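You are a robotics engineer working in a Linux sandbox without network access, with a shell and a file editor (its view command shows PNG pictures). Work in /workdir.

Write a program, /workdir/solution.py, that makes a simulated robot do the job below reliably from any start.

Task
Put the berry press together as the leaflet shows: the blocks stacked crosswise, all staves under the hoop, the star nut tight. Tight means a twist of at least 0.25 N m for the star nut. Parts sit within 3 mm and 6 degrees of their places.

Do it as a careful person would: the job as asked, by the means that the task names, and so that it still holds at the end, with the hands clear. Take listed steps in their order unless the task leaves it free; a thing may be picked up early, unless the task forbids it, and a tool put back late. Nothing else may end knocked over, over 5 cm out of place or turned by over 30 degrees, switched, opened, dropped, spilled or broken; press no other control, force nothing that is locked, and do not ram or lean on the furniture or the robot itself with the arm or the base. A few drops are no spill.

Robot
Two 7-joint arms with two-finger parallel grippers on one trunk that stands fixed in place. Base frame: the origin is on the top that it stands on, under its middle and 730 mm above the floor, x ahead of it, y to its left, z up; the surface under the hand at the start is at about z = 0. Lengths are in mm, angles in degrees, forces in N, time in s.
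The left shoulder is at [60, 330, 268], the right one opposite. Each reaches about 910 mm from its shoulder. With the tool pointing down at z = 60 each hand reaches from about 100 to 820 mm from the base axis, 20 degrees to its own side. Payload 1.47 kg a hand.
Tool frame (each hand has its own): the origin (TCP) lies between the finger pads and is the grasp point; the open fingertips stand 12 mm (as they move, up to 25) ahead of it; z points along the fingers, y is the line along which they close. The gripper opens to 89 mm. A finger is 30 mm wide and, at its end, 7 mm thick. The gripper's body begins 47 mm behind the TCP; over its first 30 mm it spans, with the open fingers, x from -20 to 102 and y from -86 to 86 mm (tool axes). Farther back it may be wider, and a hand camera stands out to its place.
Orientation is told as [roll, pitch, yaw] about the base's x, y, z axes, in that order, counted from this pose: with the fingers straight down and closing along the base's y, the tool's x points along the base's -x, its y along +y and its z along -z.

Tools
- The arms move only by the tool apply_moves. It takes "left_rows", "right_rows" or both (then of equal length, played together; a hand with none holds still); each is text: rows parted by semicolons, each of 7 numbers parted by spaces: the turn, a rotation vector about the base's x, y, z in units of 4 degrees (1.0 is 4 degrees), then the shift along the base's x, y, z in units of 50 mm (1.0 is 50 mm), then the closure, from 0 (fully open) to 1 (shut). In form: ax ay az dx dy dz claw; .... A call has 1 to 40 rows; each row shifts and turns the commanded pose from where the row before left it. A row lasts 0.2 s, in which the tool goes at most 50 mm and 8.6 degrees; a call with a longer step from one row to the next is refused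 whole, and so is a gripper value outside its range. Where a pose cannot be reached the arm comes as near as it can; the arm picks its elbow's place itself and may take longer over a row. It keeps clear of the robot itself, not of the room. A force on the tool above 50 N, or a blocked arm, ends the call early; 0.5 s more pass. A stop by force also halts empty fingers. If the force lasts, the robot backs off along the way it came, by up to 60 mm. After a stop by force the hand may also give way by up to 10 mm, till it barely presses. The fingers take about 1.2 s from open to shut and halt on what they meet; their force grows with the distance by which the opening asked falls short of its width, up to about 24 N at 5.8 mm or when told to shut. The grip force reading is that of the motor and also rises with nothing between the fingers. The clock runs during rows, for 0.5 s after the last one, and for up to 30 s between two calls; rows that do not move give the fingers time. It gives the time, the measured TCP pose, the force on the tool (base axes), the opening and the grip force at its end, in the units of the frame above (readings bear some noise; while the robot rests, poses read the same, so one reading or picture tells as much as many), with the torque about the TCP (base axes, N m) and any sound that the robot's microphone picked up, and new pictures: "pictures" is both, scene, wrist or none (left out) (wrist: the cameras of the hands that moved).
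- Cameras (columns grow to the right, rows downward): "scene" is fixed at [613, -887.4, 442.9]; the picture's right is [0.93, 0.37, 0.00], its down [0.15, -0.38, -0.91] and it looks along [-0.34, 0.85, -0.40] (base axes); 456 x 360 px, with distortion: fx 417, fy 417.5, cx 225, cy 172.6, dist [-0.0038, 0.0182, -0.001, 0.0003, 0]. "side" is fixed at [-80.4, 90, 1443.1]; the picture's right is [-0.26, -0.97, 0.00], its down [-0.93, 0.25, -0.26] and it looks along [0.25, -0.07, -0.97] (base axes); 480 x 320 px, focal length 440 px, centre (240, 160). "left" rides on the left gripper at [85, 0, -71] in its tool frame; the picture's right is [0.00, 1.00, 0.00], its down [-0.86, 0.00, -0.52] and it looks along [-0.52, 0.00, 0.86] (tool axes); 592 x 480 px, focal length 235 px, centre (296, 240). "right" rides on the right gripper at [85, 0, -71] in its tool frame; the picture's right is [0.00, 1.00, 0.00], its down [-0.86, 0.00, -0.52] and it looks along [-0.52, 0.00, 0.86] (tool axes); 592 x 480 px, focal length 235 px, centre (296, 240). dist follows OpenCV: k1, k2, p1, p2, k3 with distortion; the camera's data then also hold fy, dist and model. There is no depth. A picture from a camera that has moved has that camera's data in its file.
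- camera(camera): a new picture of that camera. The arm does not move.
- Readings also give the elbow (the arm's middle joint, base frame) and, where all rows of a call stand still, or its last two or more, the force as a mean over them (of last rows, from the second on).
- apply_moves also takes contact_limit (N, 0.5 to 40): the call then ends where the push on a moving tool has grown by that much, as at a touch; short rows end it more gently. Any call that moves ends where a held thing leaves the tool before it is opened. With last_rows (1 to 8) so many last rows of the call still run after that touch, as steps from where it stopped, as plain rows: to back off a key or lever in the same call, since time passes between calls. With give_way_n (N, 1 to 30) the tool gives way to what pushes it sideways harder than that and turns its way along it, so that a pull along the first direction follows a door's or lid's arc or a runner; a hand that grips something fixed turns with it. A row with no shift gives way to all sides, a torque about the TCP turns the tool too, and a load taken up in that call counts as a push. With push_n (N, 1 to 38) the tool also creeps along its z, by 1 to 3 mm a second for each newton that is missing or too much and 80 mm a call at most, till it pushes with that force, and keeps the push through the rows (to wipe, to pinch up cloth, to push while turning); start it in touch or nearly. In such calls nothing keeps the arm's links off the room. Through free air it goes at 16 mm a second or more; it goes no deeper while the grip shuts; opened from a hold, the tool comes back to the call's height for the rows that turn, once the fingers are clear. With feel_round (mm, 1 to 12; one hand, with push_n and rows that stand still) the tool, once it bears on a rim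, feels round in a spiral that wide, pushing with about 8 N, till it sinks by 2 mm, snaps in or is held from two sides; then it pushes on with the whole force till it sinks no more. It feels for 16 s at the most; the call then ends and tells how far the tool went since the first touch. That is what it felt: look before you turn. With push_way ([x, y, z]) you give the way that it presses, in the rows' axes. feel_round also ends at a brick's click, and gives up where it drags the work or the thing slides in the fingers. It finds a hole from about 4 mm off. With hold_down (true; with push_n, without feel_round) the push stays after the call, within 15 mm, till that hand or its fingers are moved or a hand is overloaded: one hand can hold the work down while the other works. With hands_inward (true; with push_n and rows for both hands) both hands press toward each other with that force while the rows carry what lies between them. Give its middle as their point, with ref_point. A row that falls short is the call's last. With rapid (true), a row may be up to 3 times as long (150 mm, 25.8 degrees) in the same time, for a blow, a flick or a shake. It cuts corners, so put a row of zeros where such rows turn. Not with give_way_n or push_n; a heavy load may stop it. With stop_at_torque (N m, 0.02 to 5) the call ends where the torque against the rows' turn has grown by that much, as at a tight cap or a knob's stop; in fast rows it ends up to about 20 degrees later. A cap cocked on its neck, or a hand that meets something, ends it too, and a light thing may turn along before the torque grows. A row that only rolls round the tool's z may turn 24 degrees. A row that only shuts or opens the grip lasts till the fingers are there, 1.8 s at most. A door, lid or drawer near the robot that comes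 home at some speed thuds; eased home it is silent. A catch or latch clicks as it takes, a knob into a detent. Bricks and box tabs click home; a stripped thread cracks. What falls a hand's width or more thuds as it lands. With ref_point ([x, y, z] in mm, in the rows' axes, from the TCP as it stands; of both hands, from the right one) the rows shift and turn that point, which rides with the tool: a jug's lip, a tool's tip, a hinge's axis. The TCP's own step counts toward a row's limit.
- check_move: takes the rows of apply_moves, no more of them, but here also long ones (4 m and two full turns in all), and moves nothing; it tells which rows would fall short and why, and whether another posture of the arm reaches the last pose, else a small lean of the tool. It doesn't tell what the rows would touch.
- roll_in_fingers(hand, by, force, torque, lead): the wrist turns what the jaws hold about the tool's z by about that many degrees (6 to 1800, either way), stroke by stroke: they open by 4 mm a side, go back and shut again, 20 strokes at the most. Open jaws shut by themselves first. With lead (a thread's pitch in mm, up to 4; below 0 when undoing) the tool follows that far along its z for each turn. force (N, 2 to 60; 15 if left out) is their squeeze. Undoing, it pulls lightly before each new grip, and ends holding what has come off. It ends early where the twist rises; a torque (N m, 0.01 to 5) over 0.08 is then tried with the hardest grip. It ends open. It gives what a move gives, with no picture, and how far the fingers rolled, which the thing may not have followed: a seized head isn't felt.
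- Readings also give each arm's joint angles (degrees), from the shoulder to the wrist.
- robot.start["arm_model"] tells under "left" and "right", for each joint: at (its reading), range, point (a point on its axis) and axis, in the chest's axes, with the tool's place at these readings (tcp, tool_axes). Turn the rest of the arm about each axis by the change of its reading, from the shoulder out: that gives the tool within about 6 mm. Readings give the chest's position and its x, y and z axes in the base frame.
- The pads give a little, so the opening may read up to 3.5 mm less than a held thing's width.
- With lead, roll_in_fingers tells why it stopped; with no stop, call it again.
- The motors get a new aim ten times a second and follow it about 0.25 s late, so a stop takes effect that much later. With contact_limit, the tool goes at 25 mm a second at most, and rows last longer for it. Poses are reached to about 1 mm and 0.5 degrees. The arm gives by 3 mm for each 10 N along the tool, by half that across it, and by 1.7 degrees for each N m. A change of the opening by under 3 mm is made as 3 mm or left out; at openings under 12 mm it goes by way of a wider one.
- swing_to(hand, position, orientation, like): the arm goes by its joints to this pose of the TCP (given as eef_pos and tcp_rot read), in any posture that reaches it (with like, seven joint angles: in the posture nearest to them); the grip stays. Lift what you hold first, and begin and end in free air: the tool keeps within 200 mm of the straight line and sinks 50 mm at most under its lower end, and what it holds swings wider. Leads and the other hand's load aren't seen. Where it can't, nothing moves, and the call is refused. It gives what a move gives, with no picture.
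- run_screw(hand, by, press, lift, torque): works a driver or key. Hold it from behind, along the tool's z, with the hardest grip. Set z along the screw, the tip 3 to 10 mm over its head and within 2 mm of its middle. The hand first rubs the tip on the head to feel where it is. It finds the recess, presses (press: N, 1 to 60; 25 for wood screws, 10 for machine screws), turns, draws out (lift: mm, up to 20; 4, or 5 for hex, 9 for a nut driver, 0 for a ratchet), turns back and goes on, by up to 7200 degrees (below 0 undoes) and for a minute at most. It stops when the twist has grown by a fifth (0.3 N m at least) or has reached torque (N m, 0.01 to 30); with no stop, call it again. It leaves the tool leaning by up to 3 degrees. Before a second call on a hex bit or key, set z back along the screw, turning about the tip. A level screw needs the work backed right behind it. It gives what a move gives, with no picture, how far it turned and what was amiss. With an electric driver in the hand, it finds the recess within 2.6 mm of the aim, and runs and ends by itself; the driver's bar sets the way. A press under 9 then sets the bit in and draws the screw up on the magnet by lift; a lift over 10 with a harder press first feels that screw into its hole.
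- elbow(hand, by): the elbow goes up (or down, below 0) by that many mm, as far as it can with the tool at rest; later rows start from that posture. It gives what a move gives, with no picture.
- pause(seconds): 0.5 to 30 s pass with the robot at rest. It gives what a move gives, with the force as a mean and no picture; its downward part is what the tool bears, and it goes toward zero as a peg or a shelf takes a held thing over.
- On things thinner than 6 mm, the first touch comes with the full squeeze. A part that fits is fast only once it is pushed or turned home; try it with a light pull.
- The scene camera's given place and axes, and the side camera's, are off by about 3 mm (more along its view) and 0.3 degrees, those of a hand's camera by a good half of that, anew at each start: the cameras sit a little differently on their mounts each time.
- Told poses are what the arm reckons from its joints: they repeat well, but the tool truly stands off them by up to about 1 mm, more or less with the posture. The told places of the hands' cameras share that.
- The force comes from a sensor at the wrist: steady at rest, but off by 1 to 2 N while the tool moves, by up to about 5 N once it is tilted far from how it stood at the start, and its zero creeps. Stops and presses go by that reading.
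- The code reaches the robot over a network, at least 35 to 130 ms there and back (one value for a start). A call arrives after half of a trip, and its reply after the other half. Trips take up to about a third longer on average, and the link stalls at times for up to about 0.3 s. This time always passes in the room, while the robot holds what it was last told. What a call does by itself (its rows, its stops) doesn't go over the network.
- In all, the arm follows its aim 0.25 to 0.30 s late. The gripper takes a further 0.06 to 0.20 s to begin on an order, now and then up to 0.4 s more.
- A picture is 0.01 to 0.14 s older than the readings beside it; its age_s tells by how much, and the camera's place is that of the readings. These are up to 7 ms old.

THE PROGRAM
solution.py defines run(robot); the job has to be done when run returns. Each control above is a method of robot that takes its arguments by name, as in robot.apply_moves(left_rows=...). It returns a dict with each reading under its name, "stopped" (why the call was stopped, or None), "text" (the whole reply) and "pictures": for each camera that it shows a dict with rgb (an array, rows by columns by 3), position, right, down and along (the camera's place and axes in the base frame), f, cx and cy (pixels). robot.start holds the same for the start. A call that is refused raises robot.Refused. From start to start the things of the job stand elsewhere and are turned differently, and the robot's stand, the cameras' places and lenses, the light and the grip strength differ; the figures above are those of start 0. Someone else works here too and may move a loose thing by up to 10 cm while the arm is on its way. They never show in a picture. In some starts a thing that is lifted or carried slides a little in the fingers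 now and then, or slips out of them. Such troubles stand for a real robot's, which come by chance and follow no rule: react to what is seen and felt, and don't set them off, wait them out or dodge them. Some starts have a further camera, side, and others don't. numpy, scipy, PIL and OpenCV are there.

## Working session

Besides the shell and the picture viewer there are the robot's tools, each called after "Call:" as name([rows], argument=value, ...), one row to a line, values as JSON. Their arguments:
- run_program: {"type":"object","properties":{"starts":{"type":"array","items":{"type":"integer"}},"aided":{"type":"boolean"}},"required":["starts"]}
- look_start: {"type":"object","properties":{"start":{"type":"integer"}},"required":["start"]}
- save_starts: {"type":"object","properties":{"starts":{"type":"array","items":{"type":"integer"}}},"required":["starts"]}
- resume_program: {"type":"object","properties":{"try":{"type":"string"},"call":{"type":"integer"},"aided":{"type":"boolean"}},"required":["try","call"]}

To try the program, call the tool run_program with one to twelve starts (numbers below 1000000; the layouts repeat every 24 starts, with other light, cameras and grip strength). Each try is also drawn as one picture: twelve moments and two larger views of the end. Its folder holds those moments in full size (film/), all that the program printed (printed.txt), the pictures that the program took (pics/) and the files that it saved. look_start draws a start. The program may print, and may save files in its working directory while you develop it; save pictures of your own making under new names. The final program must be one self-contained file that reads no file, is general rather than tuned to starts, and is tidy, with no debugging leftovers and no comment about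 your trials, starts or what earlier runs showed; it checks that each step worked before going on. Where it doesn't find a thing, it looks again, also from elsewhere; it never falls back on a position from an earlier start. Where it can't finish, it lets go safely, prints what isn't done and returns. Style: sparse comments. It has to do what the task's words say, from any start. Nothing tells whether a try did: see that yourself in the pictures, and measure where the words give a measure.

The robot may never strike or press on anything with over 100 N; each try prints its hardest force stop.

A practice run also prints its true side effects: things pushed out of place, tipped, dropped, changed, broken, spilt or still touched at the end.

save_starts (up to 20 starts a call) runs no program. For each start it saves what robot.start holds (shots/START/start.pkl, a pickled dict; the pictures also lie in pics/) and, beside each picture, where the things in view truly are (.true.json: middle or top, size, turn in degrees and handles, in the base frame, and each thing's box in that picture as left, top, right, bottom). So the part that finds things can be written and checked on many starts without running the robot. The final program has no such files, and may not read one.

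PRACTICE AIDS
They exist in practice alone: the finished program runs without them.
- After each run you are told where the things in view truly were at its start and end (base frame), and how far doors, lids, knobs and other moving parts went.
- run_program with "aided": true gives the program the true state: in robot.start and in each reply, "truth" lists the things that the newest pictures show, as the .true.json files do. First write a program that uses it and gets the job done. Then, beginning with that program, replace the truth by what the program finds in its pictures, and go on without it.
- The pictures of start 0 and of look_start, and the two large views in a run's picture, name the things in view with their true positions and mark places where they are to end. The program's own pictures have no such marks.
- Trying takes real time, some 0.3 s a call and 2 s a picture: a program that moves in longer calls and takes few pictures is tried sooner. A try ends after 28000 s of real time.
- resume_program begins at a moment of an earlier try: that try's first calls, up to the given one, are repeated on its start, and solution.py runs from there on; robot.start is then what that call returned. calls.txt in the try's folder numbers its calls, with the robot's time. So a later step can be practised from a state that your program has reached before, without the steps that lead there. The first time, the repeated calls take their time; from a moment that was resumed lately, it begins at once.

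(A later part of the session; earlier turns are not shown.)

```bash
cd /workdir && cat src/c_shapes.py src/d_vision.py
```

```text
# ---------------------------------------------------------------- shapes

MAT, MAT_HALF = 8.0, vec(163.5, 419)
SLOT_RADIUS, SLOT_FLOOR, RING_TOP, SPINDLE_TOP = 64.0, 28.2, 43.0, 125.3


class Shape:
    """A thing's edges (to see it), skin points (to keep clear of it) and inner boxes (which hide others)."""

    def __init__(self, name, count=1, hues=None, convincing=0.5):
        self.name, self.count, self.hues, self.convincing = name, count, hues, convincing
        self.points, self.tangents, self.skin = np.empty((3, 0, 3))
        self.faces, self.solids = np.empty((2, 0, 2, 3))
        self.smooth = np.empty(0, bool)

    def line(self, start, end, faces, step, smooth=False):
        count = max(1, round(norm(end - start) / step))
        self.points = np.r_[self.points, start + np.outer((np.arange(count) + 0.5) / count, end - start)]
        self.tangents = np.r_[self.tangents, [unit(end - start)] * count]
        self.faces = np.r_[self.faces, [faces] * count]
        self.smooth = np.r_[self.smooth, [smooth] * count]

    def wall(self, corners, low, high, step=5.0):
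        """A round wall, which shows an edge only where it turns away from the eye."""
        outward = unit(np.cross(np.roll(corners, -1, 0) - corners, EZ))
        for corner, faces in zip(corners, zip(np.roll(outward, 1, 0), outward)):
            self.line(corner + low * EZ, corner + high * EZ, faces, step, smooth=True)
        return self

    def outline(self, corners, z, step=6.0, up=EZ, closed=True):
        """A level edge that runs with the material on its left."""
        corners = corners + z * EZ
        for a, b in list(zip(corners, np.roll(corners, -1, 0)))[:None if closed else -1]:
            outward = unit(np.cross(b - a, EZ))
            self.line(a, b, (up, outward), step)
        return self

    def pad(self, corners, low, high, step=4.0):
        """Skin on the walls and the top of a convex prism."""
        middle = corners.mean(0)
        rim = np.concatenate([np.linspace(a, b, int(norm(b - a) / step) + 1, endpoint=False)
                              for a, b in zip(corners, np.roll(corners, -1, 0))])
        walls = [rim + z * EZ for z in np.linspace(low, high, int((high - low) / step / 1.5) + 2)]
        rings = np.linspace(0, 1, int(norm(rim - middle).min() / step / 2) + 1, endpoint=False)
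        top = [middle + share * (rim[::2] - middle) + high * EZ for share in rings]
        self.skin = np.concatenate([self.skin, *walls, *top])
        return self

    def rings(self, radii, z):
        self.skin = np.concatenate([self.skin] + [circle(radius, step=4) + z * EZ for radius in radii])
        return self

    def solid(self, half_x, half_y, low, high, x=0.0, y=0.0):
        self.solids = np.r_[self.solids, [[(x, y, (low + high) / 2), (half_x, half_y, (high - low) / 2)]]]
        return self

    def middle(self):
        return (self.skin.min(0) + self.skin.max(0)) / 2

    def radius(self):
        return norm(self.skin - self.middle).max()

    def core(self):
        """Points a little under the skin."""
        inside = self.middle + np.clip(self.skin - self.middle, -self.inset, self.inset)
        return inside[::1 + len(inside) // 300]

    def inset(self):
        return np.maximum(np.ptp(self.skin, axis=0) / 2 - 3, 0)

    def box(self, size, step=7.0, skin_step=4.0, rounding=0.6):
        self.half = vec(*size) / 2
        x, y, z = self.half - rounding
        corners = oblong(x, y)
        self.outline(corners, z, step).outline(corners, -z, step, up=-EZ)
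        for corner in corners:
            self.line(corner - z * EZ, corner + z * EZ, np.diag(np.sign(corner))[:2], step)
        x, y, z = self.half
        return self.pad(oblong(x, y), -z, z, skin_step).solid(x, y, -z, z)


def oblong(x, y):
    return vec((x, y, 0), (-x, y, 0), (-x, -y, 0), (x, -y, 0))


def circle(radius, first=0.0, last=360.0, step=5.0):
    count = max(12, int(np.radians(abs(last - first)) * radius / step))
    return polar(radius, np.linspace(first, last, count, endpoint=abs(last - first) < 360))


def make_press():
    press = Shape('base', convincing=0.3)
    press.outline(circle(79.1, step=8), RING_TOP, 8).outline(polar(54.2, np.arange(360, 0, -18)), RING_TOP, 9)
    for k in range(10):
        slot = flat(0, 0, 0, 36 * k)(oblong(6.35, 15.9)[::-1] + SLOT_RADIUS * EX)
        press.outline(slot, RING_TOP, 7)
    press.outline(circle(97.2, -168, 168, 8), 41.2, 8, closed=False)
    press.outline(circle(91.7, 168, -168, 8), 41.2, 8, closed=False)
    for side in (-1, 1):
        wall = oblong(12, 2) + vec(-109, 15.5 * side, 0)
        press.outline(wall, 41.2, 4).pad(wall, 25, 42)
    press.wall(circle(4.9), 50, SPINDLE_TOP - 2, 8).outline(circle(4.8), SPINDLE_TOP).pad(circle(5), SLOT_FLOOR, SPINDLE_TOP)
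    press.pad(circle(97), 10, SLOT_FLOOR).rings((54, 62, 70, 79, 92, 97), RING_TOP).rings((54, 97), 36)
    return press.solid(68, 68, 15, SLOT_FLOOR)


def make_plate():
    arc = circle(50.7, 1, 179)
    notch = vec((-14.9, 0.7, 0), (-5.7, 12.15, 0), (5.7, 12.15, 0), (14.9, 0.7, 0))
    outline = np.r_[arc, notch]
    return Shape('half plate', 2, convincing=0.46).outline(outline, 16).outline(outline, 0, 7, up=-EZ).pad(arc, 0, 16).solid(32, 12, 0, 16, y=25)


def make_nut():
    angles = np.arange(0, 360, 7.5)
    lobes = polar(22.9 + 1.83 * np.cos(np.radians(6 * angles)), angles)
    nut = Shape('star nut', convincing=0.35).outline(lobes, 46).outline(lobes, 30.5, up=-EZ).outline(circle(13, step=4), 0, up=-EZ)
    nut.wall(circle(13, step=4), 1, 21, 4).wall(polar(24.6, np.arange(0, 360, 60)), 32, 45, 4)
    return nut.pad(lobes, 28, 47).pad(circle(13), 0, 28).solid(15, 15, 28, 47)


def make_rack():
    rack = Shape('rack', 2, convincing=0.42).box((270, 32, 20), 10, rounding=0)
    for k in range(-2, 3):
        rack.outline(oblong(16.5, 6.7)[::-1] + 54 * k * EX, 10, 8)
    return rack


PRESS, PLATE, NUT, RACK = make_press(), make_plate(), make_nut(), make_rack()
STRAINER = Shape('strainer').outline(circle(52), 3).outline(circle(10.6, step=3), 19).outline(circle(6.1)[::-1], 19)
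STRAINER.pad(circle(52), 0, 3).pad(circle(10.6), 3, 19).solid(36, 36, 0, 3)
DISC = Shape('thrust disc').outline(circle(29, step=3), 10).outline(circle(29, step=4), 0, up=-EZ)
DISC.outline(circle(8)[::-1], 10).pad(circle(29), 0, 10).solid(20, 20, 0, 10)
HOOP = Shape('hoop').outline(circle(77.6), 18).outline(circle(56.5)[::-1], 18).outline(circle(77.6, step=8), 0, 8, up=-EZ)
HOOP.rings([77.6], 0).rings([77.6], 9).rings((56.5, 67, 77.6), 18)
BLOCK = Shape('block', 4, (4, 35)).box((74, 22, 26), 6)
STAVE = Shape('stave', 10, (22, 80), 0.53).box((31, 12, 100), 6, rounding=0.75)
BOARD = Shape('leaflet', convincing=0.42).box((420, 305, 4), 12, 10, 0).solid(210, 150, -80, 1)
BOARD_SLOPE = 60.0
UNDERLAY = Shape('mat', convincing=0.3).outline(oblong(*MAT_HALF), MAT, 15)
UNDERLAY.skin = Shape('rim').outline(oblong(*MAT_HALF), MAT, 4).points



def make_stand():
    """The robot's camera mast and the feet of its arms."""
    stand = Shape('stand').pad(circle(46), 0, 55).pad(oblong(74, 26) - 6 * EX, 60, 105, 6).pad(circle(30) - 30 * EX, 100, 300, 8)
    for y in (-330, 330):
        stand.pad(circle(64) + (60, y, 0), 0, 13).pad(circle(50) + (60, y, 0), 13, 150, 6)
        stand.pad(circle(60) + (60, y, 0), 150, 330, 8).solid(42, 42, 14, 300, 60, y)
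    return stand.solid(32, 32, 0, 85).solid(74, 26, 85, 104, -6)


STAND = make_stand()


class Thing:
    def __init__(self, shape, pose, score=0.0):
        self.shape, self.pose, self.score = shape, pose, score
        self.seat, self.moves = None, 0

    @property
    def skin(self):
        return self.pose(self.shape.skin)

    @property
    def middle(self):
        return self.pose(self.shape.middle)


def hand_boxes(opening):
    """Middles and half sizes of the boxes that enclose the gripper; the first four are the fingers."""
    gap, tip = opening / 2, reach(opening)
    spans = [((-15, side * gap, tip - back), (15, side * (gap + thick), tip - front))
             for front, back, thick in ((0, 10, 7), (10, 40, 12)) for side in (-1, 1)]
    spans += [((-15, side * min(gap, 20), -60), (15, side * (gap + thick), tip - front))
              for front, thick in ((40, 24), (55, 41)) for side in (-1, 1)]
    spans += [((-20, -53, -72), (26, 53, -47)), ((-28, -53, -85), (30, 53, -72)), ((-38, -53, -160), (38, 53, -85)),
              ((-58, -18, -115), (-35, 18, -80)), ((70, -15, -98), (104, 15, -60)), ((35, -8, -125), (85, 8, -85))]
    spans = np.array(spans, float)
    return spans.mean(1), np.abs(spans[:, 1] - spans[:, 0]) / 2


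CORNERS = np.array(list(itertools.product((-1, 1), repeat=3)), float)


def hand_corners(opening):
    middles, halves = hand_boxes(opening)
    return middles[:, None] + halves[:, None] * CORNERS
# ---------------------------------------------------------------- vision

BINS = 12
NOISE = 4.0


class Mount:
    """How a hand camera sits, against the place that is told for it."""

    SPREAD = vec(1.5, 1.5, 2.5, 0.2, 0.2, 0.2)

    def __init__(self):
        self.error, self.white = np.zeros(6), np.ones(3)

    @property
    def pose(self):
        return Pose(self.error[:3], from_rotvec(self.error[3:]))


class View:
    def __init__(self, picture, mount, tool, opening):
        self.told = Pose(picture['position'], np.c_[picture['right'], picture['down'], picture['along']])
        self.f, self.centre = picture['f'], vec(picture['cx'], picture['cy']) - 0.5
        self.mount, self.tool = mount, tool
        self.rgb = np.ascontiguousarray(picture['rgb'])
        self.free = self.past_gripper(opening)

    @property
    def pose(self):
        return self.told @ self.mount.pose

    def project(self, points):
        p = self.pose.local(points)
        return self.centre + self.f * p[..., :2] / np.maximum(p[..., 2:], 1)

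    def shows(self, points):
        u, v = np.clip(self.project(points).round(), 0, vec(*self.free.shape[::-1]) - 1).astype(int).T
        return self.free[v, u] & (norm(self.pose.t - points) < 600)

    def colours(self, points):
        u, v = self.project(points).round().astype(int).T
        return self.image[v, u]

    def rays(self, pixels):
        return np.c_[(pixels - self.centre) / self.f, np.ones(len(pixels))] @ self.pose.R.T

    def past_gripper(self, opening):
        free = np.zeros(self.rgb.shape[:2], np.uint8)
        free[3:-3, 3:-3] = 1
        for corners in hand_corners(opening)[:10]:
            hull = cv2.convexHull(self.project(self.tool(corners)).round().astype(np.int32))
            cv2.fillConvexPoly(free, hull, 0)
        return cv2.erode(free, np.ones((5, 5), np.uint8)).astype(bool)

    def image(self):
        return cv2.GaussianBlur(self.rgb.astype(np.float32), (0, 0), 0.6)

    def edges(self):
        """For each direction, how much an edge is at or near each pixel."""
        image = cv2.GaussianBlur(self.image, (0, 0), 0.6)
        gx, gy = (cv2.Scharr(image, cv2.CV_32F, k, 1 - k, scale=1 / 32) for k in (1, 0))
        xx, yy, xy = (cv2.GaussianBlur(v[..., 0] + v[..., 1] + v[..., 2], (0, 0), 0.6) for v in (gx * gx, gy * gy, gx * gy))
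        across, power = np.arctan2(2 * xy, xx - yy) / 2, np.hypot(2 * xy, xx - yy)
        v, u = np.indices(power.shape, np.float32)
        du, dv = np.cos(across), np.sin(across)
        ridge = power / (power + NOISE ** 2)
        for side in (-1, 1):
            ridge *= power >= cv2.remap(power, u + side * du, v + side * dv, cv2.INTER_LINEAR)
        ridge, across = (255 * ridge).astype(np.uint8), (np.degrees(across) % 180).astype(np.uint8)
        maps = []
        for k in range(BINS):
            agreement = 255 * np.sin(np.radians(np.arange(256) + 0.5) - k * np.pi / BINS) ** 16
            thin = cv2.multiply(ridge, cv2.LUT(across, agreement.astype(np.uint8)), scale=1 / 255)
            for share in (0.95, 0.7, 0.5):
                thin = np.maximum(thin, cv2.convertScaleAbs(cv2.dilate(thin, np.ones((3, 3), np.uint8)), alpha=share))
            maps.append(thin)
        return np.array(maps)

    def segments(self):
        """Straight edges, each as the rays through its two ends."""
        found = [cv2.createLineSegmentDetector(quant=1.2).detect(self.rgb[..., k].copy())[0] for k in (0, 1)]
        ends = np.concatenate([f.reshape(-1, 2, 2) for f in found if f is not None] + [np.empty((0, 2, 2))])
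        u, v = ends.mean(1).astype(int).T
        ends = ends[(norm(ends[:, 0] - ends[:, 1]) > 18) & self.free[v, u]]
        twin = np.triu(np.abs(ends[:, None] - ends).max((2, 3)) < 2.5, 1).any(0)
        return self.rays(ends[~twin].reshape(-1, 2)).reshape(-1, 2, 3)


def support(views, points, tangents, faces=None, smooth=None):
    """Edge evidence for these edge elements, summed over the views, and the number of views that show each."""
    total, seen = np.zeros((2, len(points)), np.float32)
    points, tangents = points.astype(np.float32), tangents.astype(np.float32)
    for view in views:
        camera = view.pose
        R, ray = camera.R.astype(np.float32), points - camera.t.astype(np.float32)
        x, y, z = (ray @ R).T
        z = np.maximum(z, 1)
        u, v = x / z * view.f + np.float32(view.centre[0] + 0.5), y / z * view.f + np.float32(view.centre[1] + 0.5)
        rows, columns = view.free.shape
        i = np.flatnonzero((u > 0) & (u < columns) & (v > 0) & (v < rows) & (z < 520))
        i = i[view.free[v[i].astype(int), u[i].astype(int)]]
        if faces is not None:
            first, second = np.einsum('nkj,nj->kn', faces[i], ray[i]) < 0
            i = i[np.where(smooth[i], first ^ second, first | second)]
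        a, b, c = (tangents[i] @ R).T
        direction = np.arctan2(b - y[i] / z[i] * c, a - x[i] / z[i] * c)
        total[i] += view.edges[np.rint(direction * (BINS / np.pi)).astype(int) % BINS, v[i].astype(int), u[i].astype(int)]
        seen[i] += 1
    return total / 255, seen


def rough_scores(views, shape, t, R, stride=1):
    pick = slice(None, None, stride)
    scores = []
    for k in range(0, len(t), 2000):
        back = R[k:k + 2000].transpose(0, 2, 1).astype(np.float32)
        points, tangents = shape.points[pick] @ back + t[k:k + 2000, None], shape.tangents[pick] @ back
        faces = shape.faces[pick].reshape(-1, 3).astype(np.float32) @ back
        smooth = np.tile(shape.smooth[pick], len(back))
        total, seen = support(views, points.reshape(-1, 3), tangents.reshape(-1, 3), faces.reshape(-1, 2, 3), smooth)
        size = points.shape[1]
        scores.append(total.reshape(-1, size).sum(1) / (seen.reshape(-1, size).sum(1) + size / 4))
    return np.concatenate(scores) if scores else np.empty(0)


def hidden(eyes, points, things):
    """Which of the points the things hide from the eye that goes with each."""
    result = np.zeros(len(points), bool)
    for thing in things:
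        start, way = thing.pose.local(points), (eyes - points) @ thing.pose.R
        way = np.where(np.abs(way) < 1e-6, 1e-6, way)
        for middle, half in thing.shape.solids:
            a, b = (middle - half - start) / way, (middle + half - start) / way
            near, far = np.minimum(a, b).max(1), np.maximum(a, b).min(1)
            result |= (near < far) & (far > 0.01) & (near < 1)
    return result


def around(thing, others):
    return [o for o in others if o is not thing and norm(o.pose.t - thing.pose.t) < 220 + o.shape.radius]


class Match:
    """A thing's edge points that the views should show, and the picture edges found next to them."""

    def __init__(self, thing, views, others=()):
        self.thing, self.views = thing, views
        shape, pose = thing.shape, thing.pose
        points, faces = pose(shape.points), shape.faces @ pose.R.T
        self.cameras = [view.pose for view in views]
        chosen = []
        for k, (view, camera) in enumerate(zip(views, self.cameras)):
            facing = np.einsum('nkj,nj->nk', faces, unit(camera.t - points))
            ok = view.shows(points) & np.where(shape.smooth, facing.prod(1) < 0, facing.max(1) > 0.05)
            ok &= np.abs(np.sum(unit(camera.t - points) * (shape.tangents @ pose.R.T), 1)) < 0.96
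            chosen.append(np.c_[np.full(ok.sum(), k), np.flatnonzero(ok)])
        self.view, self.index = np.concatenate(chosen).T
        eyes = np.array([camera.t for camera in self.cameras])
        clear = ~hidden(eyes[self.view], points[self.index], around(thing, others))
        self.view, self.index = self.view[clear], self.index[clear]

    def measure(self, span):
        """Seeks the edges up to span pixels off; sets their offsets, weights and pull on the points."""
        shape, pose = self.thing.shape, self.thing.pose
        R = np.array([camera.R for camera in self.cameras])[self.view]
        f = vec(*(view.f for view in self.views))[self.view, None]
        self.points = pose(shape.points[self.index])
        self.local = p = np.einsum('nj,njk->nk', self.points - np.array([c.t for c in self.cameras])[self.view], R)
        t = np.einsum('nj,njk->nk', shape.tangents[self.index] @ pose.R.T, R)
        xy = p[:, :2] / p[:, 2:]
        along = unit(t[:, :2] - xy * t[:, 2:])
        across = along[:, ::-1] * (-1, 1)
        self.local_pull = np.c_[across, -np.sum(across * xy, 1)] * f / p[:, 2:]
        self.pull = np.einsum('njk,nk->nj', R, self.local_pull)
        steps = np.arange(-int(2 * span) - 4, int(2 * span) + 5) / 2
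        spots = f * xy + np.array([view.centre for view in self.views])[self.view]
        grid = spots[:, None, None] + vec(-1.5, 0, 1.5)[:, None, None] * along[:, None, None] + steps[:, None] * across[:, None, None]
        grid = grid.astype(np.float32)
        patch = np.empty((len(p), 3, len(steps), 3), np.float32)
        for k in np.unique(self.view):
            mine = self.view == k
            strip = cv2.remap(self.views[k].image, grid[mine].reshape(mine.sum(), -1, 2), None, cv2.INTER_LINEAR)
            patch[mine] = strip.reshape(mine.sum(), 3, -1, 3)
        profile = patch.mean(1)
        slope = np.sum(((profile[:, 3:] - profile[:, :-3]) / 1.5) ** 2, 2)
        drift = np.sum(((patch[:, 2] - patch[:, 0]) / 3) ** 2, 2)[:, 2:-3]
        before, peak, after = slope[:, :-2], slope[:, 1:-1], slope[:, 2:]
        offsets = steps[2:-3] + 0.25 + 0.25 * np.clip((after - before) / (2 * peak - before - after + 1e-6), -1, 1)
        quality = peak / (peak + 4 * drift + NOISE ** 2) * ((peak >= before) & (peak > after))
        liking = quality * (peak + 1) ** 0.1 / (1 + (offsets / (0.6 * span)) ** 2)
        best = np.arange(len(p)), liking.argmax(1)
        self.offset, self.quality = offsets[best], quality[best]
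        self.weight = self.quality / (1 + (self.offset / (0.4 * span)) ** 2) ** (1 if span > 2.5 else 2)
        self.closeness = (quality / (1 + (offsets / 1.1) ** 4)).max(1)
        return self

    def jacobian(self):
        return np.c_[self.pull, np.radians(np.cross(self.points - self.thing.pose.t, self.pull))]

    @property
    def score(self):
        return self.closeness.sum() / (len(self.closeness) + 15)

    @property
    def coverage(self):
        return len(self.index) / np.sum(~self.thing.shape.smooth)


ANY = vec(20, 20, 20, 20, 20, 20)
LEVEL = vec(20, 20, 5, 0.01, 0.01, 20)
SLIDING = vec(3, 3, 0.01, 0.01, 0.01, 1)
EDGE_SPREAD = 1.0


def fit(thing, views, others=(), spread=ANY, spans=(6, 6, 4, 4, 3, 2, 2), axes=np.eye(3)):
    """Moves the thing onto its edges, as far as the spread (mm and degrees about the axes) lets it."""
    origin, frame = thing.pose, np.kron(np.eye(2), axes)
    prior = frame @ np.diag(spread ** -2.0) @ frame.T
    for k, span in enumerate(spans):
        if k % 3 == 0:
            match = Match(thing, views, others)
        if len(match.index) < 10:
            break
        J, weight = match.measure(span).jacobian(), match.weight / EDGE_SPREAD ** 2
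        moved = np.r_[thing.pose.t - origin.t, rotvec(thing.pose.R @ origin.R.T)]
        step = np.linalg.solve(J.T * weight @ J + prior + 0.02 * np.eye(6), J.T * weight @ match.offset - prior @ moved)
        thing.pose = Pose(thing.pose.t + step[:3], from_rotvec(step[3:]) @ thing.pose.R)
    return rate(thing, views, others)


def rate(thing, views, others=()):
    match = Match(thing, views, others)
    thing.score = match.measure(2).score * tint(thing, views, others) if len(match.index) else 0.0
    return match


def tint(thing, views, others):
    """The share of the thing's inside that has its hue in the pictures."""
    if thing.shape.hues is None:
        return 1.0
    points, eyes, places, colours = thing.pose(thing.shape.core[::7]), [], [], []
    for view in views:
        shown = points[view.shows(points)]
        eyes.append(np.broadcast_to(view.pose.t, shown.shape))
        places.append(shown)
        colours.append(view.colours(shown) / view.mount.white)
    r, g, b = np.concatenate(colours)[~hidden(np.concatenate(eyes), np.concatenate(places), around(thing, others))].T
    hue = np.degrees(np.arctan2(g - b, r - g))
    right = (hue > thing.shape.hues[0]) & (hue < thing.shape.hues[1]) & (r - b > 0.07 * (r + g + b))
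    return min(1.0, right.sum() / (0.9 * len(right) + 1))


def calibrate(things, views, others, spreads):
    """Fits the things and the cameras' mounts together."""
    mounts = list({id(view.mount): view.mount for view in views}.values())
    owner = np.array([mounts.index(view.mount) for view in views])
    prior = np.concatenate([Mount.SPREAD] * len(mounts) + spreads) ** -2.0
    for span in (5, 4, 3, 3, 2, 2, 2):
        H, g = np.diag(prior), np.zeros(len(prior))
        g[:6 * len(mounts)] = -prior[:6 * len(mounts)] * np.concatenate([m.error for m in mounts])
        for k, thing in enumerate(things, len(mounts)):
            match = Match(thing, views, others)
            if not len(match.index):
                continue
            J = np.zeros((len(match.index), len(prior)))
            J[:, 6 * k:6 * k + 6] = match.measure(span).jacobian()
            camera = -np.c_[match.local_pull, np.radians(np.cross(match.local, match.local_pull))]
            for m in range(len(mounts)):
                J[:, 6 * m:6 * m + 6] = camera * (owner[match.view] == m)[:, None]
            H += J.T * match.weight @ J
            g += J.T * match.weight @ match.offset
        steps = np.linalg.solve(H, g).reshape(-1, 6)
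        for mount, step in zip(mounts, steps):
            mount.error += step
        for thing, step in zip(things, steps[len(mounts):]):
            thing.pose = Pose(thing.pose.t + step[:3], from_rotvec(step[3:]) @ thing.pose.R)


def balance(views, mat):
    """Takes the grey mat as each camera's white."""
    points = mat.pose(vec(*itertools.product(range(-140, 141, 20), range(-400, 401, 20), [MAT])))
    for mount in {view.mount for view in views}:
        colours = np.concatenate([view.colours(points[view.shows(points)]) for view in views if view.mount is mount]) + 1
        shares = colours / colours.mean(1, keepdims=True)
        mount.white = np.median(shares[np.ptp(shares, axis=1) < 0.35], 0)
```

```bash
cd /workdir && cat src/e_search.py src/g_scene.py
```

```text
# ---------------------------------------------------------------- finding things

def edge_lines(views, region, top):
    """Straight edges in space, from pairs of views and borne out by the others."""
    low, high = np.r_[region[0], -6], np.r_[region[1], top]
    eyes = np.array([view.pose.t for view in views])
    lines, owners = [], []
    for a, view in enumerate(views):
        rays = view.segments
        apart = norm(eyes - eyes[a])
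        for b in [b for b in np.argsort(apart) if apart[b] > 40][:7]:
            other = views[b].segments
            planes = unit(np.cross(other[:, 0], other[:, 1]))
            depth = (planes @ (eyes[b] - eyes[a])) / (rays @ planes.T + 1e-9)
            height = eyes[a, 2] + depth * rays[:, :, 2:]
            crossing = np.abs(unit(np.cross(rays[:, 0], rays[:, 1])) @ planes.T) < 0.985
            i, j = np.nonzero(((height > low[2]) & (height < top) & (depth > 0)).all(1) & crossing)
            ends = eyes[a] + depth[i, :, j][..., None] * rays[i]
            first, last = unit(other[j, 0]), unit(other[j, 1])
            place = np.einsum('nkj,nj->nk', unit(ends - eyes[b]) - first[:, None], last - first) / norm(last - first)[:, None] ** 2
            shared = np.minimum(place.max(1), 1) - np.maximum(place.min(1), 0)
            keep = (shared > 0.6 * np.maximum(np.ptp(place, axis=1), 1)) & ((ends > low) & (ends < high)).all((1, 2))
            keep &= norm(ends[:, 0] - ends[:, 1]) > 35
            lines.append(ends[keep])
            owners.append(a * 10000 + i[keep])
    lines, owners = np.concatenate(lines + [np.empty((0, 2, 3))]), np.concatenate(owners + [[]])
    way = lines[:, 1] - lines[:, 0]
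    points = lines[:, :1] + np.linspace(0.08, 0.92, 8)[:, None] * way[:, None]
    total, seen = support(views, points.reshape(-1, 3), np.repeat(unit(way), 8, 0))
    score = total.reshape(-1, 8).sum(1) / (seen.reshape(-1, 8).sum(1) + 8)
    order = np.argsort(-score)
    order = order[np.sort(np.unique(owners[order], return_index=True)[1])]
    kept = np.empty((0, 2, 3))
    for line in lines[order[score[order] > 0.3]]:
        if not (np.minimum(norm(kept - line).max(1), norm(kept - line[::-1]).max(1)) < 5).any():
            kept = np.r_[kept, [line]]
    return kept


def box_seeds(views, shape, lines):
    """For each line, the best pose of a box that has it as a long edge."""
    long_axis = int(shape.half.argmax())
    axes = np.roll(np.eye(3), -long_axis, 1)
    length, wide, thick = shape.half @ axes
    lengths = norm(lines[:, 1] - lines[:, 0])
    t, R, owners = [], [], []
    for k in np.flatnonzero((lengths > 0.9 * length) & (lengths < 2.2 * length)):
        start, end = lines[k]
        d = unit(end - start)
        u = unit(np.cross(d, EZ if abs(d[2]) < 0.9 else EX))
        across = polar(1, np.arange(0, 360, 10)) @ np.array([u, np.cross(d, u), d])
        frames = np.stack([np.tile(d, (36, 1)), across, np.cross(d, across)], 2)
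        middles = [(start + end) / 2] if lengths[k] > 2 * length - 8 else [start + d * length, end - d * length]
        for middle, side in itertools.product(middles, (-1, 1)):
            centres = middle + frames @ vec(0, wide, side * thick)
            lowest = centres[:, 2] - np.abs(frames[:, 2]) @ (length, wide, thick)
            rests = (lowest > -6) & (lowest < 45)
            t.append(centres[rests])
            R.append(frames[rests] @ axes.T)
            owners.append(np.full(rests.sum(), k))
    if not t:
        return []
    t, R, owners = np.concatenate(t), np.concatenate(R), np.concatenate(owners)
    scores = rough_scores(views, shape, t, R, stride=5)
    order = np.argsort(-scores)
    order = order[np.sort(np.unique(owners[order], return_index=True)[1])]
    return [Thing(shape, Pose(t[k], R[k]), scores[k]) for k in order]


def board_seeds(views, lines):
    seeds = []
    for start, end in lines:
        uphill = unit(end - start) * np.sign(end[2] - start[2])
        if abs(90 - angle(uphill, EZ) - BOARD_SLOPE) < 6 and norm(end - start) > 60:
            R = turn(EZ, heading(uphill) - 90) @ turn(EX, BOARD_SLOPE)
            foot = start + uphill * (3 - start[2]) / uphill[2]
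            seeds += [Pose(foot + R @ (BOARD.half * (side, 1, -1)), R) for side in (-1, 1)]
    scores = rough_scores(views, BOARD, np.array([p.t for p in seeds]), np.array([p.R for p in seeds]))
    return [Thing(BOARD, pose, score) for pose, score in zip(seeds, scores)]


class Planes:
    """Evidence for level edges at given heights, on a grid over a region."""

    CELL, WAYS = 2.5, 8

    def __init__(self, views, region):
        self.views, self.maps = views, {}
        self.grid = np.stack(np.meshgrid(*(np.arange(a, b, self.CELL) for a, b in zip(*region)), [0.0], indexing='ij'), -1)[:, :, 0]

    def at(self, z):
        if z not in self.maps:
            points = self.grid.reshape(-1, 3) + z * EZ
            sums = [support(self.views, points, np.tile(polar(1, k * 180 / self.WAYS), (len(points), 1))) for k in range(self.WAYS)]
            self.maps[z] = np.array([total / (seen + 0.7) for total, seen in sums]).reshape(self.WAYS, *self.grid.shape[:2])
        return self.maps[z]

    def seeds(self, shape, R, z, yaws, count):
        """The best poses of the shape, turned by R and then by each yaw, with its top outline at z."""
        points, tangents = shape.points @ R.T, shape.tangents @ R.T
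        level = np.abs(tangents[:, 2]) < 0.1
        heights, numbers = np.unique(points[level, 2].round() + 1e-3, return_counts=True)
        top = heights[np.argmax(numbers + heights * 0.1)]
        pick = np.flatnonzero(level & (np.abs(points[:, 2] - top) < 3))
        pick = pick[::1 + len(pick) // 60]
        rim = int(norm(points[pick, :2]).max() / self.CELL) + 2
        evidence = np.pad(self.at(z), ((0, 0), (rim, rim), (rim, rim)))
        rows, columns = self.grid.shape[:2]
        scores = np.zeros((len(yaws), rows, columns), np.float32)
        for score, yaw in zip(scores, yaws):
            cells = np.rint(points[pick] @ turn(EZ, yaw).T / self.CELL).astype(int) + rim
            ways = np.rint((heading(tangents[pick].T) + yaw) * self.WAYS / 180).astype(int) % self.WAYS
            for (i, j, _), k in zip(cells, ways):
                score += evidence[k, i:i + rows, j:j + columns]
        best = scores.max(0) / len(pick)
        i, j = np.nonzero((best == cv2.dilate(best, np.ones((7, 7)))) & (best > 0.15))
        return [Thing(shape, Pose(self.grid[i[k], j[k]] + (z - top) * EZ, turn(EZ, yaws[scores[:, i[k], j[k]].argmax()]) @ R), best[i[k], j[k]])
                for k in np.argsort(-best[i, j])[:count]]


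def usual_rests(shape):
    """Turn, height of the top outline and yaws to try, for the ways in which the shape usually lies."""
    upright, half_turn = np.eye(3), np.arange(0, 180, 7.5)
    return {PRESS: [(upright, 50, np.arange(0, 36, 6))],
            UNDERLAY: [(upright, 8, np.arange(-10, 11))],
            RACK: [(upright, 26, np.arange(0, 180, 3))],
            STRAINER: [(upright, 8, [0])],
            DISC: [(upright, 16, [0]), (upright, 8, [0])],
            HOOP: [(upright, 26, [0]), (upright, 16, [0])],
            NUT: [(upright, 50, np.arange(0, 60, 10))],
            PLATE: [(upright, z, np.arange(0, 360, 7.5)) for z in (16, 26)],
            BLOCK: [(R, 26, half_turn) for R in (upright, turn(EX, 90))],
            STAVE: [(upright, 104, half_turn), (turn(EX, 90), 16, half_turn)]}[shape]


def odd_rests(shape):
    tilts = {NUT: (0, 75, 90, 180), STRAINER: (0, 15, 155), HOOP: (0, 15, 180), DISC: (0, 20, 90), PLATE: (0, 15)}
    return [turn(EY, tilt) for tilt in tilts.get(shape, ())]


def overlap(a, b, depth=4.0):
    """Whether two things would have to pass through each other."""
    if UNDERLAY in (a.shape, b.shape):
        return a.shape is b.shape
    if norm(a.middle - b.middle) > a.shape.radius + b.shape.radius:
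        return False
    if {a.shape, b.shape} == {RACK, STAVE} and abs(a.pose.R[2, 2] * b.pose.R[2, 2]) > 0.95:
        return False
    for first, second in ((a, b), (b, a)):
        points = second.pose.local(first.pose(first.shape.core))
        if any((box_distance(points - middle, half) < 3 - depth).any() for middle, half in second.shape.solids):
            return True
    return a.shape is b.shape and norm(a.middle - b.middle) < 9


def rests(thing):
    return thing.shape is UNDERLAY or -5 < thing.skin[:, 2].min() < 45


def alike(a, b):
    if norm(a.pose.t - b.pose.t) > 7:
        return False
    return (np.abs(np.sum(a.pose.R * b.pose.R, 0)) > 0.95).all()


def polish(thing, views, others):
    """Tries the poses next to this one in which a box matches nearly as well."""
    k = int(thing.shape.half.argmax())
    along, wide, thick = np.roll(np.eye(3), -k, 0)
    tries = [Pose(R=turn(along, a)) for a in (90, 25, -25)] + [Pose(5 * s * way) for s in (-1, 1) for way in (along, wide, thick)]
    for change in tries:
        rival = Thing(thing.shape, thing.pose @ change)
        fit(rival, views, [o for o in others if o is not thing], spans=(5, 4, 3, 2, 2))
        if rival.score > thing.score + 0.01 and rests(rival):
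            thing.pose, thing.score = rival.pose, rival.score


class Search:
    """Looks for things anywhere in a region that these views show."""

    def __init__(self, views, region):
        self.views, self.region = views, region
        self.planes = Planes(views, region)

    def lines(self):
        return edge_lines(self.views, self.region, 290)

    def seeds(self, shape):
        if shape is BOARD:
            return board_seeds(self.views, self.lines)
        seeds = [seed for R, z, yaws in usual_rests(shape) for seed in self.planes.seeds(shape, R, z, yaws, 20 * shape.count)]
        if shape in (BLOCK, STAVE):
            seeds += box_seeds(self.views, shape, self.lines[self.lines[:, :, 2].max(1) < 135])
        return seeds

    def stray_seeds(self, shape, known):
        """Poses, lying any way round, where there are edges that no known thing accounts for."""
        grid, busy = self.planes.grid, self.planes.at(20).max(0)
        taken = np.concatenate([t.pose(t.shape.points) if t.shape is UNDERLAY else t.skin for t in known])
        busy = cv2.GaussianBlur(busy * (cKDTree(taken[:, :2]).query(grid[..., :2])[0] > 10), (0, 0), 6)
        i, j = np.nonzero(busy == cv2.dilate(busy, np.ones((17, 17))))
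        turns = np.array([turn(EZ, yaw) @ R for R in odd_rests(shape) for yaw in range(0, 360, 15)])
        centres = -turns @ shape.middle
        centres[:, 2] = 4 - (turns[:, 2] @ shape.skin.T).min(1)
        steps = vec(*itertools.product(range(-16, 17, 4), range(-16, 17, 4), [0]))
        seeds = []
        for k in np.argsort(-busy[i, j])[:10]:
            spot = grid[i[k], j[k]]
            views = sorted((v for v in self.views if v.shows(spot[None])[0]), key=lambda v: norm(v.pose.t - spot))[:4]
            t, R = (spot + steps[:, None] + centres).reshape(-1, 3), np.tile(turns, (len(steps), 1, 1))
            scores = rough_scores(views, shape, t, R, 1 + len(shape.points) // 70)
            seeds += [Thing(shape, Pose(t[n], R[n]), scores[n]) for n in np.argsort(-scores)[:12]]
        return seeds

    def choose(self, seeds, count, known):
        """The best matches, count at the most, that leave room for the known things and each other."""
        tried, found = [], []
        for seed in sorted(seeds, key=lambda thing: -thing.score):
            if len(tried) >= 10 + 12 * count or seed.score < 0.25:
                break
            crowd = sum(norm(seed.pose.t - other.pose.t) < 20 for other in tried)
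            if crowd < 4 and not any(alike(seed, other) for other in tried) and not any(overlap(seed, other, 6) for other in known):
                tried.append(seed)
        for thing in tried:
            fit(thing, self.views, known, LEVEL if thing.shape in (PRESS, UNDERLAY) else ANY)
        tried = [t for t in tried if t.shape is BOARD or (t.pose.t[:2] == np.clip(t.pose.t[:2], *self.region)).all()]
        while len(found) < count:
            tried = [t for t in tried if t.score > 0.2 and rests(t) and not any(overlap(t, other) for other in found[-1:] or known)]
            for thing in tried:
                if found and norm(thing.pose.t - found[-1].pose.t) < 150:
                    rate(thing, self.views, known + found)
            best = max(tried, key=lambda thing: thing.score, default=None)
            if best is not None and best.shape in (BLOCK, STAVE):
                polish(best, self.views, known + found)
            if best is None or best.score < best.shape.convincing:
                break
            found.append(best)
        self.rest = tried
        return found

    def find(self, shape, count, known):
        found = self.choose(self.seeds(shape), count, known)
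        if len(found) < count and odd_rests(shape):
            found += self.choose(self.stray_seeds(shape, known + found), count - len(found), known + found)
        return found
# ---------------------------------------------------------------- the scene

class Stage:
    """One step of the leaflet. Seats are in the press's frame; hover and drop are heights over them."""

    def __init__(self, shape, seats, hover, drop=2.5):
        self.shape, self.seats, self.hover, self.drop = shape, seats, hover, drop


BLOCK_OFFSET = 21.0
STAGES = [Stage(STRAINER, [flat(0, 0, SLOT_FLOOR)], 104),
          Stage(PLATE, [flat(0, 0, 31.6, yaw) for yaw in (-90, 90)], 23, 9),
          Stage(BLOCK, [flat(0, y, 60.6) for y in both_ways(BLOCK_OFFSET)], 10),
          Stage(BLOCK, [flat(x, 0, 86.6, 90) for x in both_ways(BLOCK_OFFSET)], 10),
          Stage(DISC, [flat(0, 0, 99.6)], 32),
          Stage(STAVE, [Pose(polar(SLOT_RADIUS, a, SLOT_FLOOR + 50), turn(EZ, a + 90)) for a in range(0, 360, 36)], 21),
          Stage(HOOP, [flat(0, 0, SLOT_FLOOR + 85)], 22),
          Stage(NUT, [flat(0, 0, 109.6)], 22)]
PARTS = (HOOP, STRAINER, DISC, PLATE, NUT, BLOCK, STAVE)


class Scene:
    def __init__(self):
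        self.things = [Thing(STAND, Pose())]

    def all(self, shape):
        return [thing for thing in self.things if thing.shape is shape]

    @property
    def press(self):
        return self.all(PRESS)[0]

    @property
    def mat(self):
        return self.all(UNDERLAY)[0]

    @property
    def parts(self):
        return [thing for thing in self.things if thing.shape in PARTS]

    def open_seats(self, stage):
        return [seat for seat in stage.seats if not any(thing.seat is seat for thing in self.things)]

    def goals(self, stage):
        """The poses for the next thing of this stage, each with its seat."""
        return {self.press.pose @ seat @ spin: seat for seat in self.open_seats(stage) for spin in SPINS[stage.shape]}
```

```bash
cd /workdir && cat src/f_plan.py
```

```text
# ---------------------------------------------------------------- grasps

class Grasp:
    """The hand's pose in a thing's frame. A final grasp may also set the thing into the press."""

    def __init__(self, pose, width, cost=0.0, final=True):
        self.pose, self.width, self.cost, self.final = pose, width, cost, final


def pinches(anchor, closing, tilts, depth, width, cost=0.0, final=True, down=-EZ):
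    """Grasps with the fingertips so deep past the anchor, leaning by each tilt."""
    for tilt in tilts:
        approach = turn(closing, tilt) @ down
        R = np.c_[np.cross(closing, approach), closing, approach]
        yield Grasp(hand_at(vec(*anchor) + depth * approach, R, width), width, cost, final)


def both_ways(*values):
    return sorted({sign * value for value in values for sign in (1, -1)})


def stave_grasps():
    yield from pinches((0, 0, 39), EY, [0], 11, 12)
    yield from pinches((0, 0, 39), EY, both_ways(12, 24), 11, 12, 2)
    for z, cost in ((28, 2), (12, 3), (40, 5)):
        yield from pinches((0, 0, z), EY, both_ways(30, 45, 60, 90), 4, 12, cost, False)
        yield from pinches((0, 0, z), EX, both_ways(0, 15, 30, 45), 4, 31, cost, False)
        for tilt in both_ways(30, 45, 60, 90):
            above = (13.5 * np.cos(np.radians(tilt)) - 3.5) * np.sign(tilt)
            yield from pinches((0, -above, z), EX, [tilt], 0, 31, cost + 1, False)


def block_grasps():
    for depth, cost in ((3, 0), (-2, 1.5)):
        yield from pinches((0, 0, 0), EX, both_ways(0, 15, 30, 45, 60), depth, 74, cost)
        for x in both_ways(0, 12, 24):
            yield from pinches((x, 0, 0), EY, both_ways(0, 15, 30, 45), depth, 22, cost + abs(x) / 12)
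    for x, side in itertools.product(both_ways(0, 20), (1, -1)):
        yield from pinches((x, 0, 0), EZ, both_ways(0, 20, 40), -1, 26, 2, False, side * EY)


def plate_grasps():
    for side, closing in itertools.product((1, -1), (EY, -EY)):
        yield from pinches((28 * side, 25, 10), closing, [0], 0, 48.3)
        yield from pinches((28 * side, 25, 11), closing, [12 * side * closing[1]], 0, 48.3, 3)
        yield from pinches((0, 25.5, 10), closing, [20 * side], 0, 50, 1, False)


def nut_grasps():
    yield from pinches((0, 0, 32), EY, [0], 0, 44)
    for closing, width in ((EY, 44), (EX, 49.5)):
        yield from pinches((0, 0, 38), closing, both_ways(20, 30, 45, 60, 90), 9, width, 2, False)


def spins(step):
    return [Pose(R=turn(EZ, yaw)) for yaw in range(0, 360, step)]


def flips(height):
    return [Pose(), Pose(height * EZ, turn(EY, 180))]


GRASPS = {STRAINER: [*pinches((-2.6, 0, 12), EY, [30], 0, 21), *pinches((2.6, 0, 12), EY, [-30], 0, 21, 3)],
          DISC: [*pinches((0, 0, 2.5), EY, [0], 0, 58), *pinches((-6, 0, 7), EY, [20], 0, 58, 3), *pinches((6, 0, 7), EY, [-20], 0, 58, 3)],
          HOOP: [*pinches((0, 66, 2), EY, [0], 0, 23), *pinches((0, 66, 2), -EY, [0], 0, 23)],
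          PLATE: [*plate_grasps()], BLOCK: [*block_grasps()], STAVE: [*stave_grasps()], NUT: [*nut_grasps()]}
ROUND = (STRAINER, DISC, HOOP, NUT)
SPINS = {STRAINER: spins(15), PLATE: spins(360), BLOCK: spins(180), DISC: spins(15), STAVE: spins(180), HOOP: spins(15), NUT: spins(60)}
FLIPS = {PLATE: flips(16), BLOCK: flips(0), DISC: flips(10), STAVE: flips(0)}


def twins(thing):
    """All the poses in which the thing looks as it does."""
    return [thing.pose @ flip @ spin for flip in FLIPS.get(thing.shape, [Pose()]) for spin in SPINS[thing.shape]]


def misfit(thing, seat):
    """How far the thing is from a seat, in mm and in degrees."""
    pose = min(twins(thing), key=lambda twin: twin.gap(seat)[1])
    distance = norm(pose(thing.shape.middle) - seat(thing.shape.middle))
    return distance, angle(pose.R[:, 2], seat.R[:, 2]) if thing.shape in ROUND else pose.gap(seat)[1]


# ---------------------------------------------------------------- planning

NEAR, CRUISE, STEEPEST = 50.0, 185.0, 63.0


def backed_off(hand, by=NEAR):
    """The hand drawn back as steeply as the thing between its fingers allows."""
    return hand.shifted(by * unit(EZ - hand.R[:, 1] * hand.R[2, 1]))


def raised(hand, carried=np.empty((0, 3))):
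    """The hand lifted until it, and the points that it carries, pass over everything on the mat."""
    lowest = hand(np.r_[hand_corners(20).reshape(-1, 3), carried])[:, 2].min()
    return hand.shifted(EZ * max(0, CRUISE - lowest))


def hand_gap(points, hand, opening, offsets=np.zeros((1, 3))):
    """The least distance between the points and the hand, when that is shifted by each of the offsets."""
    middles, halves = hand_boxes(opening)
    points = points[norm(points[:, :2] - hand(vec(20, 0, -70))[:2]) < 170]
    local = hand.local(points - offsets[:, None]).reshape(-1, 3)
    low, high = (middles - halves).min(0) - 30, (middles + halves).max(0) + 30
    local = local[((local > low) & (local < high)).all(1)].astype(np.float32)
    gaps = [30.0]
    for middle, half in zip(middles.astype(np.float32), halves.astype(np.float32)):
        near = local[np.abs(local[:, 2] - middle[2]) < half[2] + min(gaps)]
        gaps.append(box_distance(near - middle, half).min(initial=30))
    return min(gaps)


def crowding(gap, margin):
    return 25 * max(0, 1 - gap / (6 + 2 * margin)) ** 2


class Way:
    """A way down to a hand pose that has been checked for room."""

    def __init__(self, pose, grasp, cost):
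        self.pose, self.grasp, self.cost = pose, grasp, cost
        self.hand = pose @ grasp.pose
        self.opening = self.top = self.joints = None


class Move:
    def __init__(self, arm, thing, pick, put):
        self.arm, self.thing, self.pick, self.put = arm, thing, pick, put
        self.cost = pick.cost + pick.grasp.cost + put.cost


class Space:
    """What one arm has to keep clear of."""

    def __init__(self, arm, points, mat):
        self.arm, self.points, self.mat = arm, points, mat

    def tall(self):
        return cKDTree(self.points[self.points[:, 2] > 100])

    def ground_gap(self, hand, width):
        tip = reach(width)
        ends = [(x, y * (width / 2 + 3), tip - z) for x, z in ((-15, 4), (-12, 0), (0, 0), (12, 0), (15, 4)) for y in (-1, 1)]
        points = hand(np.r_[ends, hand_corners(width)[2:].reshape(-1, 3)])
        return (points[:, 2] - ground(self.mat, points)).min()

    def gap(self, hand, width, opening):
        """The room round the open hand on its way down, and round the fingers as they close."""
        near = backed_off(hand)
        rise = np.arange(0, raised(near).t[2] - near.t[2] + 25, 25)
        offsets = np.r_[np.linspace(0, near.t - hand.t, 4, endpoint=False), near.t - hand.t + np.outer(rise, EZ)]
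        return min(hand_gap(self.points, hand, opening, offsets), hand_gap(self.points, hand, width))

    def link_gap(self, joints):
        return self.tall.query(links(self.arm.chain.forward(joints)[2])[:, -8:])[0].min(1) - LINK_RADIUS

    def ways(self, poses, grasp, shape):
        """Those ways to these poses of a thing in which the hand points down enough and the arm reaches, the best first."""
        ways = []
        for pose in poses:
            R = pose.R @ grasp.pose.R
            tilt = angle(R[:, 2], -EZ)
            if tilt < STEEPEST and abs(R[2, 1]) < 0.45:
                way = Way(pose, grasp, tilt / 15 + (tilt / 50) ** 4 + 3 * max(0, -R[2, 0]) + 10 * abs(R[2, 1]))
                if self.ground_gap(way.hand, grasp.width) > 1.2:
                    way.top = raised(backed_off(way.hand), grasp.pose.local(shape.skin))
                    ways.append(way)
        return ways

    def within_reach(self, ways):
        if not ways:
            return []
        high, high_ok = self.arm.chain.solve([way.top for way in ways])
        low, low_ok = self.arm.chain.solve([way.hand for way in ways], high)
        gaps = self.link_gap(low)
        for way, joints, strain, gap in zip(ways, high, np.maximum(strains(high), strains(low)), gaps):
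            way.joints = joints
            way.cost += strain + crowding(gap, 6)
        ok = high_ok & low_ok & (gaps > 0) & (np.abs(high - low).max(1) < 70) & (low[:, 3] < 171)
        return sorted(itertools.compress(ways, ok), key=lambda way: way.cost)

    def clear(self, way, widenings, margin):
        """Chooses how far to open the fingers and adds the cost of that; false if there is no room."""
        best = np.inf
        for extra, cost in widenings:
            if cost < best:
                opening = min(FULL_OPENING, way.grasp.width + extra)
                gap = self.gap(way.hand, way.grasp.width, opening)
                if gap >= margin and cost + crowding(gap, margin) < best:
                    best, way.opening = cost + crowding(gap, margin), opening
        way.cost += best
        return np.isfinite(best)


def strains(joints):
    """A cost for postures near a joint's end, at full stretch or with the wrist straight."""
    q = np.abs(joints)
    excess = np.c_[(q[:, 6] - 120) / 25, (q[:, 4] - 100) / 30, (q[:, 3] - 158) / 5, (60 - q[:, 3]) / 12, (30 - joints[:, 5]) / 10]
    return np.sum(np.maximum(excess, 0) ** 2, 1) + q[:, 6] / 180 + q[:, 0] / 90


def ground(mat, points):
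    return MAT * (np.abs(mat.pose.local(points)[..., :2]) < MAT_HALF).all(-1)


PICK_WIDENINGS = ((22, 0), (15, 1), (9, 5))
PUT_WIDENINGS = ((12, 0), (7, 1))


def best_put(space, shape, grasp, goals, margin, limit=np.inf):
    best = None
    for way in space.within_reach(space.ways(goals, grasp, shape)):
        if way.cost > (best.cost - 1 if best else limit):
            break
        if space.clear(way, PUT_WIDENINGS, margin) and way.cost < (best.cost if best else limit):
            best = way
    return best


def best_move(space, thing, goals, grasps, margin, put_margin, shunned, limit=np.inf):
    """The cheapest way for this arm to take the thing to one of the goals, if there is one under the limit."""
    poses, best, puts = twins(thing), None, {}
    grasps = [g for g in grasps if any((goal.R @ g.pose.R)[2, 2] < -np.cos(np.radians(STEEPEST)) for goal in goals)]
    picks = [way for grasp in grasps for way in space.ways(poses, grasp, thing.shape)
             if not any(arm is space.arm and max(hand.gap(way.hand)) < 8 for arm, hand in shunned)]
    for pick in sorted(space.within_reach(picks), key=lambda way: way.cost + way.grasp.cost):
        grasp = pick.grasp
        if pick.cost + grasp.cost + min((put.cost for put in puts.values() if put), default=0) > limit:
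            break
        if puts.get(grasp, True) and space.clear(pick, PICK_WIDENINGS, margin) and pick.cost + grasp.cost < limit:
            if grasp not in puts:
                puts[grasp] = best_put(space, thing.shape, grasp, goals, put_margin)
            if puts[grasp] and pick.cost + grasp.cost + puts[grasp].cost < limit:
                best = Move(space.arm, thing, pick, puts[grasp])
                limit = best.cost - 0.5
    return best


class Planner:
    """Chooses the next thing to carry, and how."""

    def __init__(self, arms, scene):
        self.arms, self.scene = arms, scene
        self.shunned = []

    def space(self, arm, without=()):
        other, = (a for a in self.arms if a is not arm)
        skins = [thing.skin for thing in self.scene.things if thing not in without]
        return Space(arm, np.concatenate(skins + [other.home_skin]), self.scene.mat)

    def spots(self, thing):
        """Free places on the mat, the roomiest and nearest first."""
        grid = self.scene.mat.pose(vec(*itertools.product(range(-120, 131, 10), range(-380, 381, 10), [MAT])))
        others = [t for t in self.scene.things if t is not thing and t.shape is not UNDERLAY]
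        taken = np.concatenate([t.skin for t in others] + [[t.middle for t in others]])
        room = cKDTree(taken[:, :2]).query(grid[:, :2])[0] - np.abs(thing.shape.skin[:, :2]).max()
        liking = np.minimum(room, 65) - norm(grid - thing.middle) / 40
        liking[(room < 10) | (norm(grid - thing.middle) < 60)] = -np.inf
        spots = []
        while len(spots) < 4 and np.isfinite(liking.max()):
            spots.append(grid[liking.argmax()])
            liking[norm(grid - spots[-1]) < 120] = -np.inf
        return spots

    @staticmethod
    def resting(shape, spot, R):
        lift = spot - R @ shape.middle
        lift[2] = spot[2] - (shape.skin @ R[2]).min()
        return [Pose(lift, R).turned(turn(EZ, yaw), spot) for yaw in range(0, 360, 30)]

    def cheapest(self, things, goals, grasps, margins, without=()):
        best = None
        for thing in things:
            if self.covering(thing, without):
                continue
            for arm in sorted(self.arms, key=lambda arm: -arm.side * thing.middle[1]):
                space = self.space(arm, [thing, *without])
                best = best_move(space, thing, goals, grasps, *margins, self.shunned, best.cost - 0.5 if best else np.inf) or best
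            if best and best.cost < 7:
                break
        return best

    def covering(self, thing, without=()):
        """The loose things that lie over this one."""
        points = thing.pose(thing.shape.core)
        return [other for other in self.scene.parts if other is not thing and other not in without
                and hidden(points + 300 * EZ, points, [other]).any()]

    def to_seat(self, things, goals, margin, without=()):
        grasps = [grasp for grasp in GRASPS[things[0].shape] if grasp.final]
        return self.cheapest(things, goals, grasps, (margin, 0.3), without)

    def aside(self, thing, margin, without=(), upright_only=False):
        """A move to a free place: upright if that can be done, else as the thing lies."""
        for R in [np.eye(3)] if upright_only else [np.eye(3), lying(thing.pose.R)]:
            for spot in self.spots(thing):
                move = self.cheapest([thing], self.resting(thing.shape, spot, R), GRASPS[thing.shape], (margin, 3), without)
                if move:
                    return move
        return None

    def blockers(self, move, margin):
        ways = (move.pick, move.put)
        return self.covering(move.thing) + [
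            thing for thing in self.scene.parts if thing is not move.thing and not thing.seat
            and any(Space(move.arm, thing.skin, self.scene.mat).gap(w.hand, w.grasp.width, w.opening) < margin + 3 for w in ways)]

    def next_move(self, things, goals, margin):
        """A move to a seat, or else one that makes it possible; the second value tells which."""
        move = self.to_seat(things, goals, margin)
        if move and move.cost < 16:
            return move, True
        awry = [thing for thing in things if not upright(thing) and thing.moves < 4]
        for thing in sorted(awry, key=lambda thing: -thing.skin[:, 2].max()):
            turning = self.aside(thing, margin, upright_only=True)
            if turning and (not move or turning.cost < move.cost):
                return turning, False
        if move:
            return move, True
        for thing in things:
            clearing = self.make_room(thing, goals, margin) if thing.moves < 4 else None
            if clearing:
                return clearing, False
        return None, False

    def make_room(self, thing, goals, margin, depth=2):
        """A move that puts the thing aside, or one of those that stand in the way of that."""
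        move = self.aside(thing, margin)
        if move or not depth:
            return move
        neighbours = sorted((t for t in self.scene.parts if t is not thing and not t.seat and t.moves < 4),
                            key=lambda t: norm(t.middle - thing.middle))[:5]
        for without in [[t] for t in neighbours] + [neighbours + self.covering(thing)]:
            wanted = (goals and self.to_seat([thing], goals, margin, without)) or self.aside(thing, margin, without)
            for blocker in self.blockers(wanted, margin) if wanted else ():
                move = self.make_room(blocker, None, margin, depth - 1)
                if move:
                    return move
        return None


def lying(R):
    """The nearest turn in which one of the thing's axes is upright."""
    k = np.abs(R[2]).argmax()
    axis = R[:, k] * np.sign(R[2, k])
    return turn(np.cross(axis, EZ), angle(axis, EZ)) @ R


def upright(thing):
    return max(twin.R[2, 2] for twin in twins(thing)) > 0.9
```

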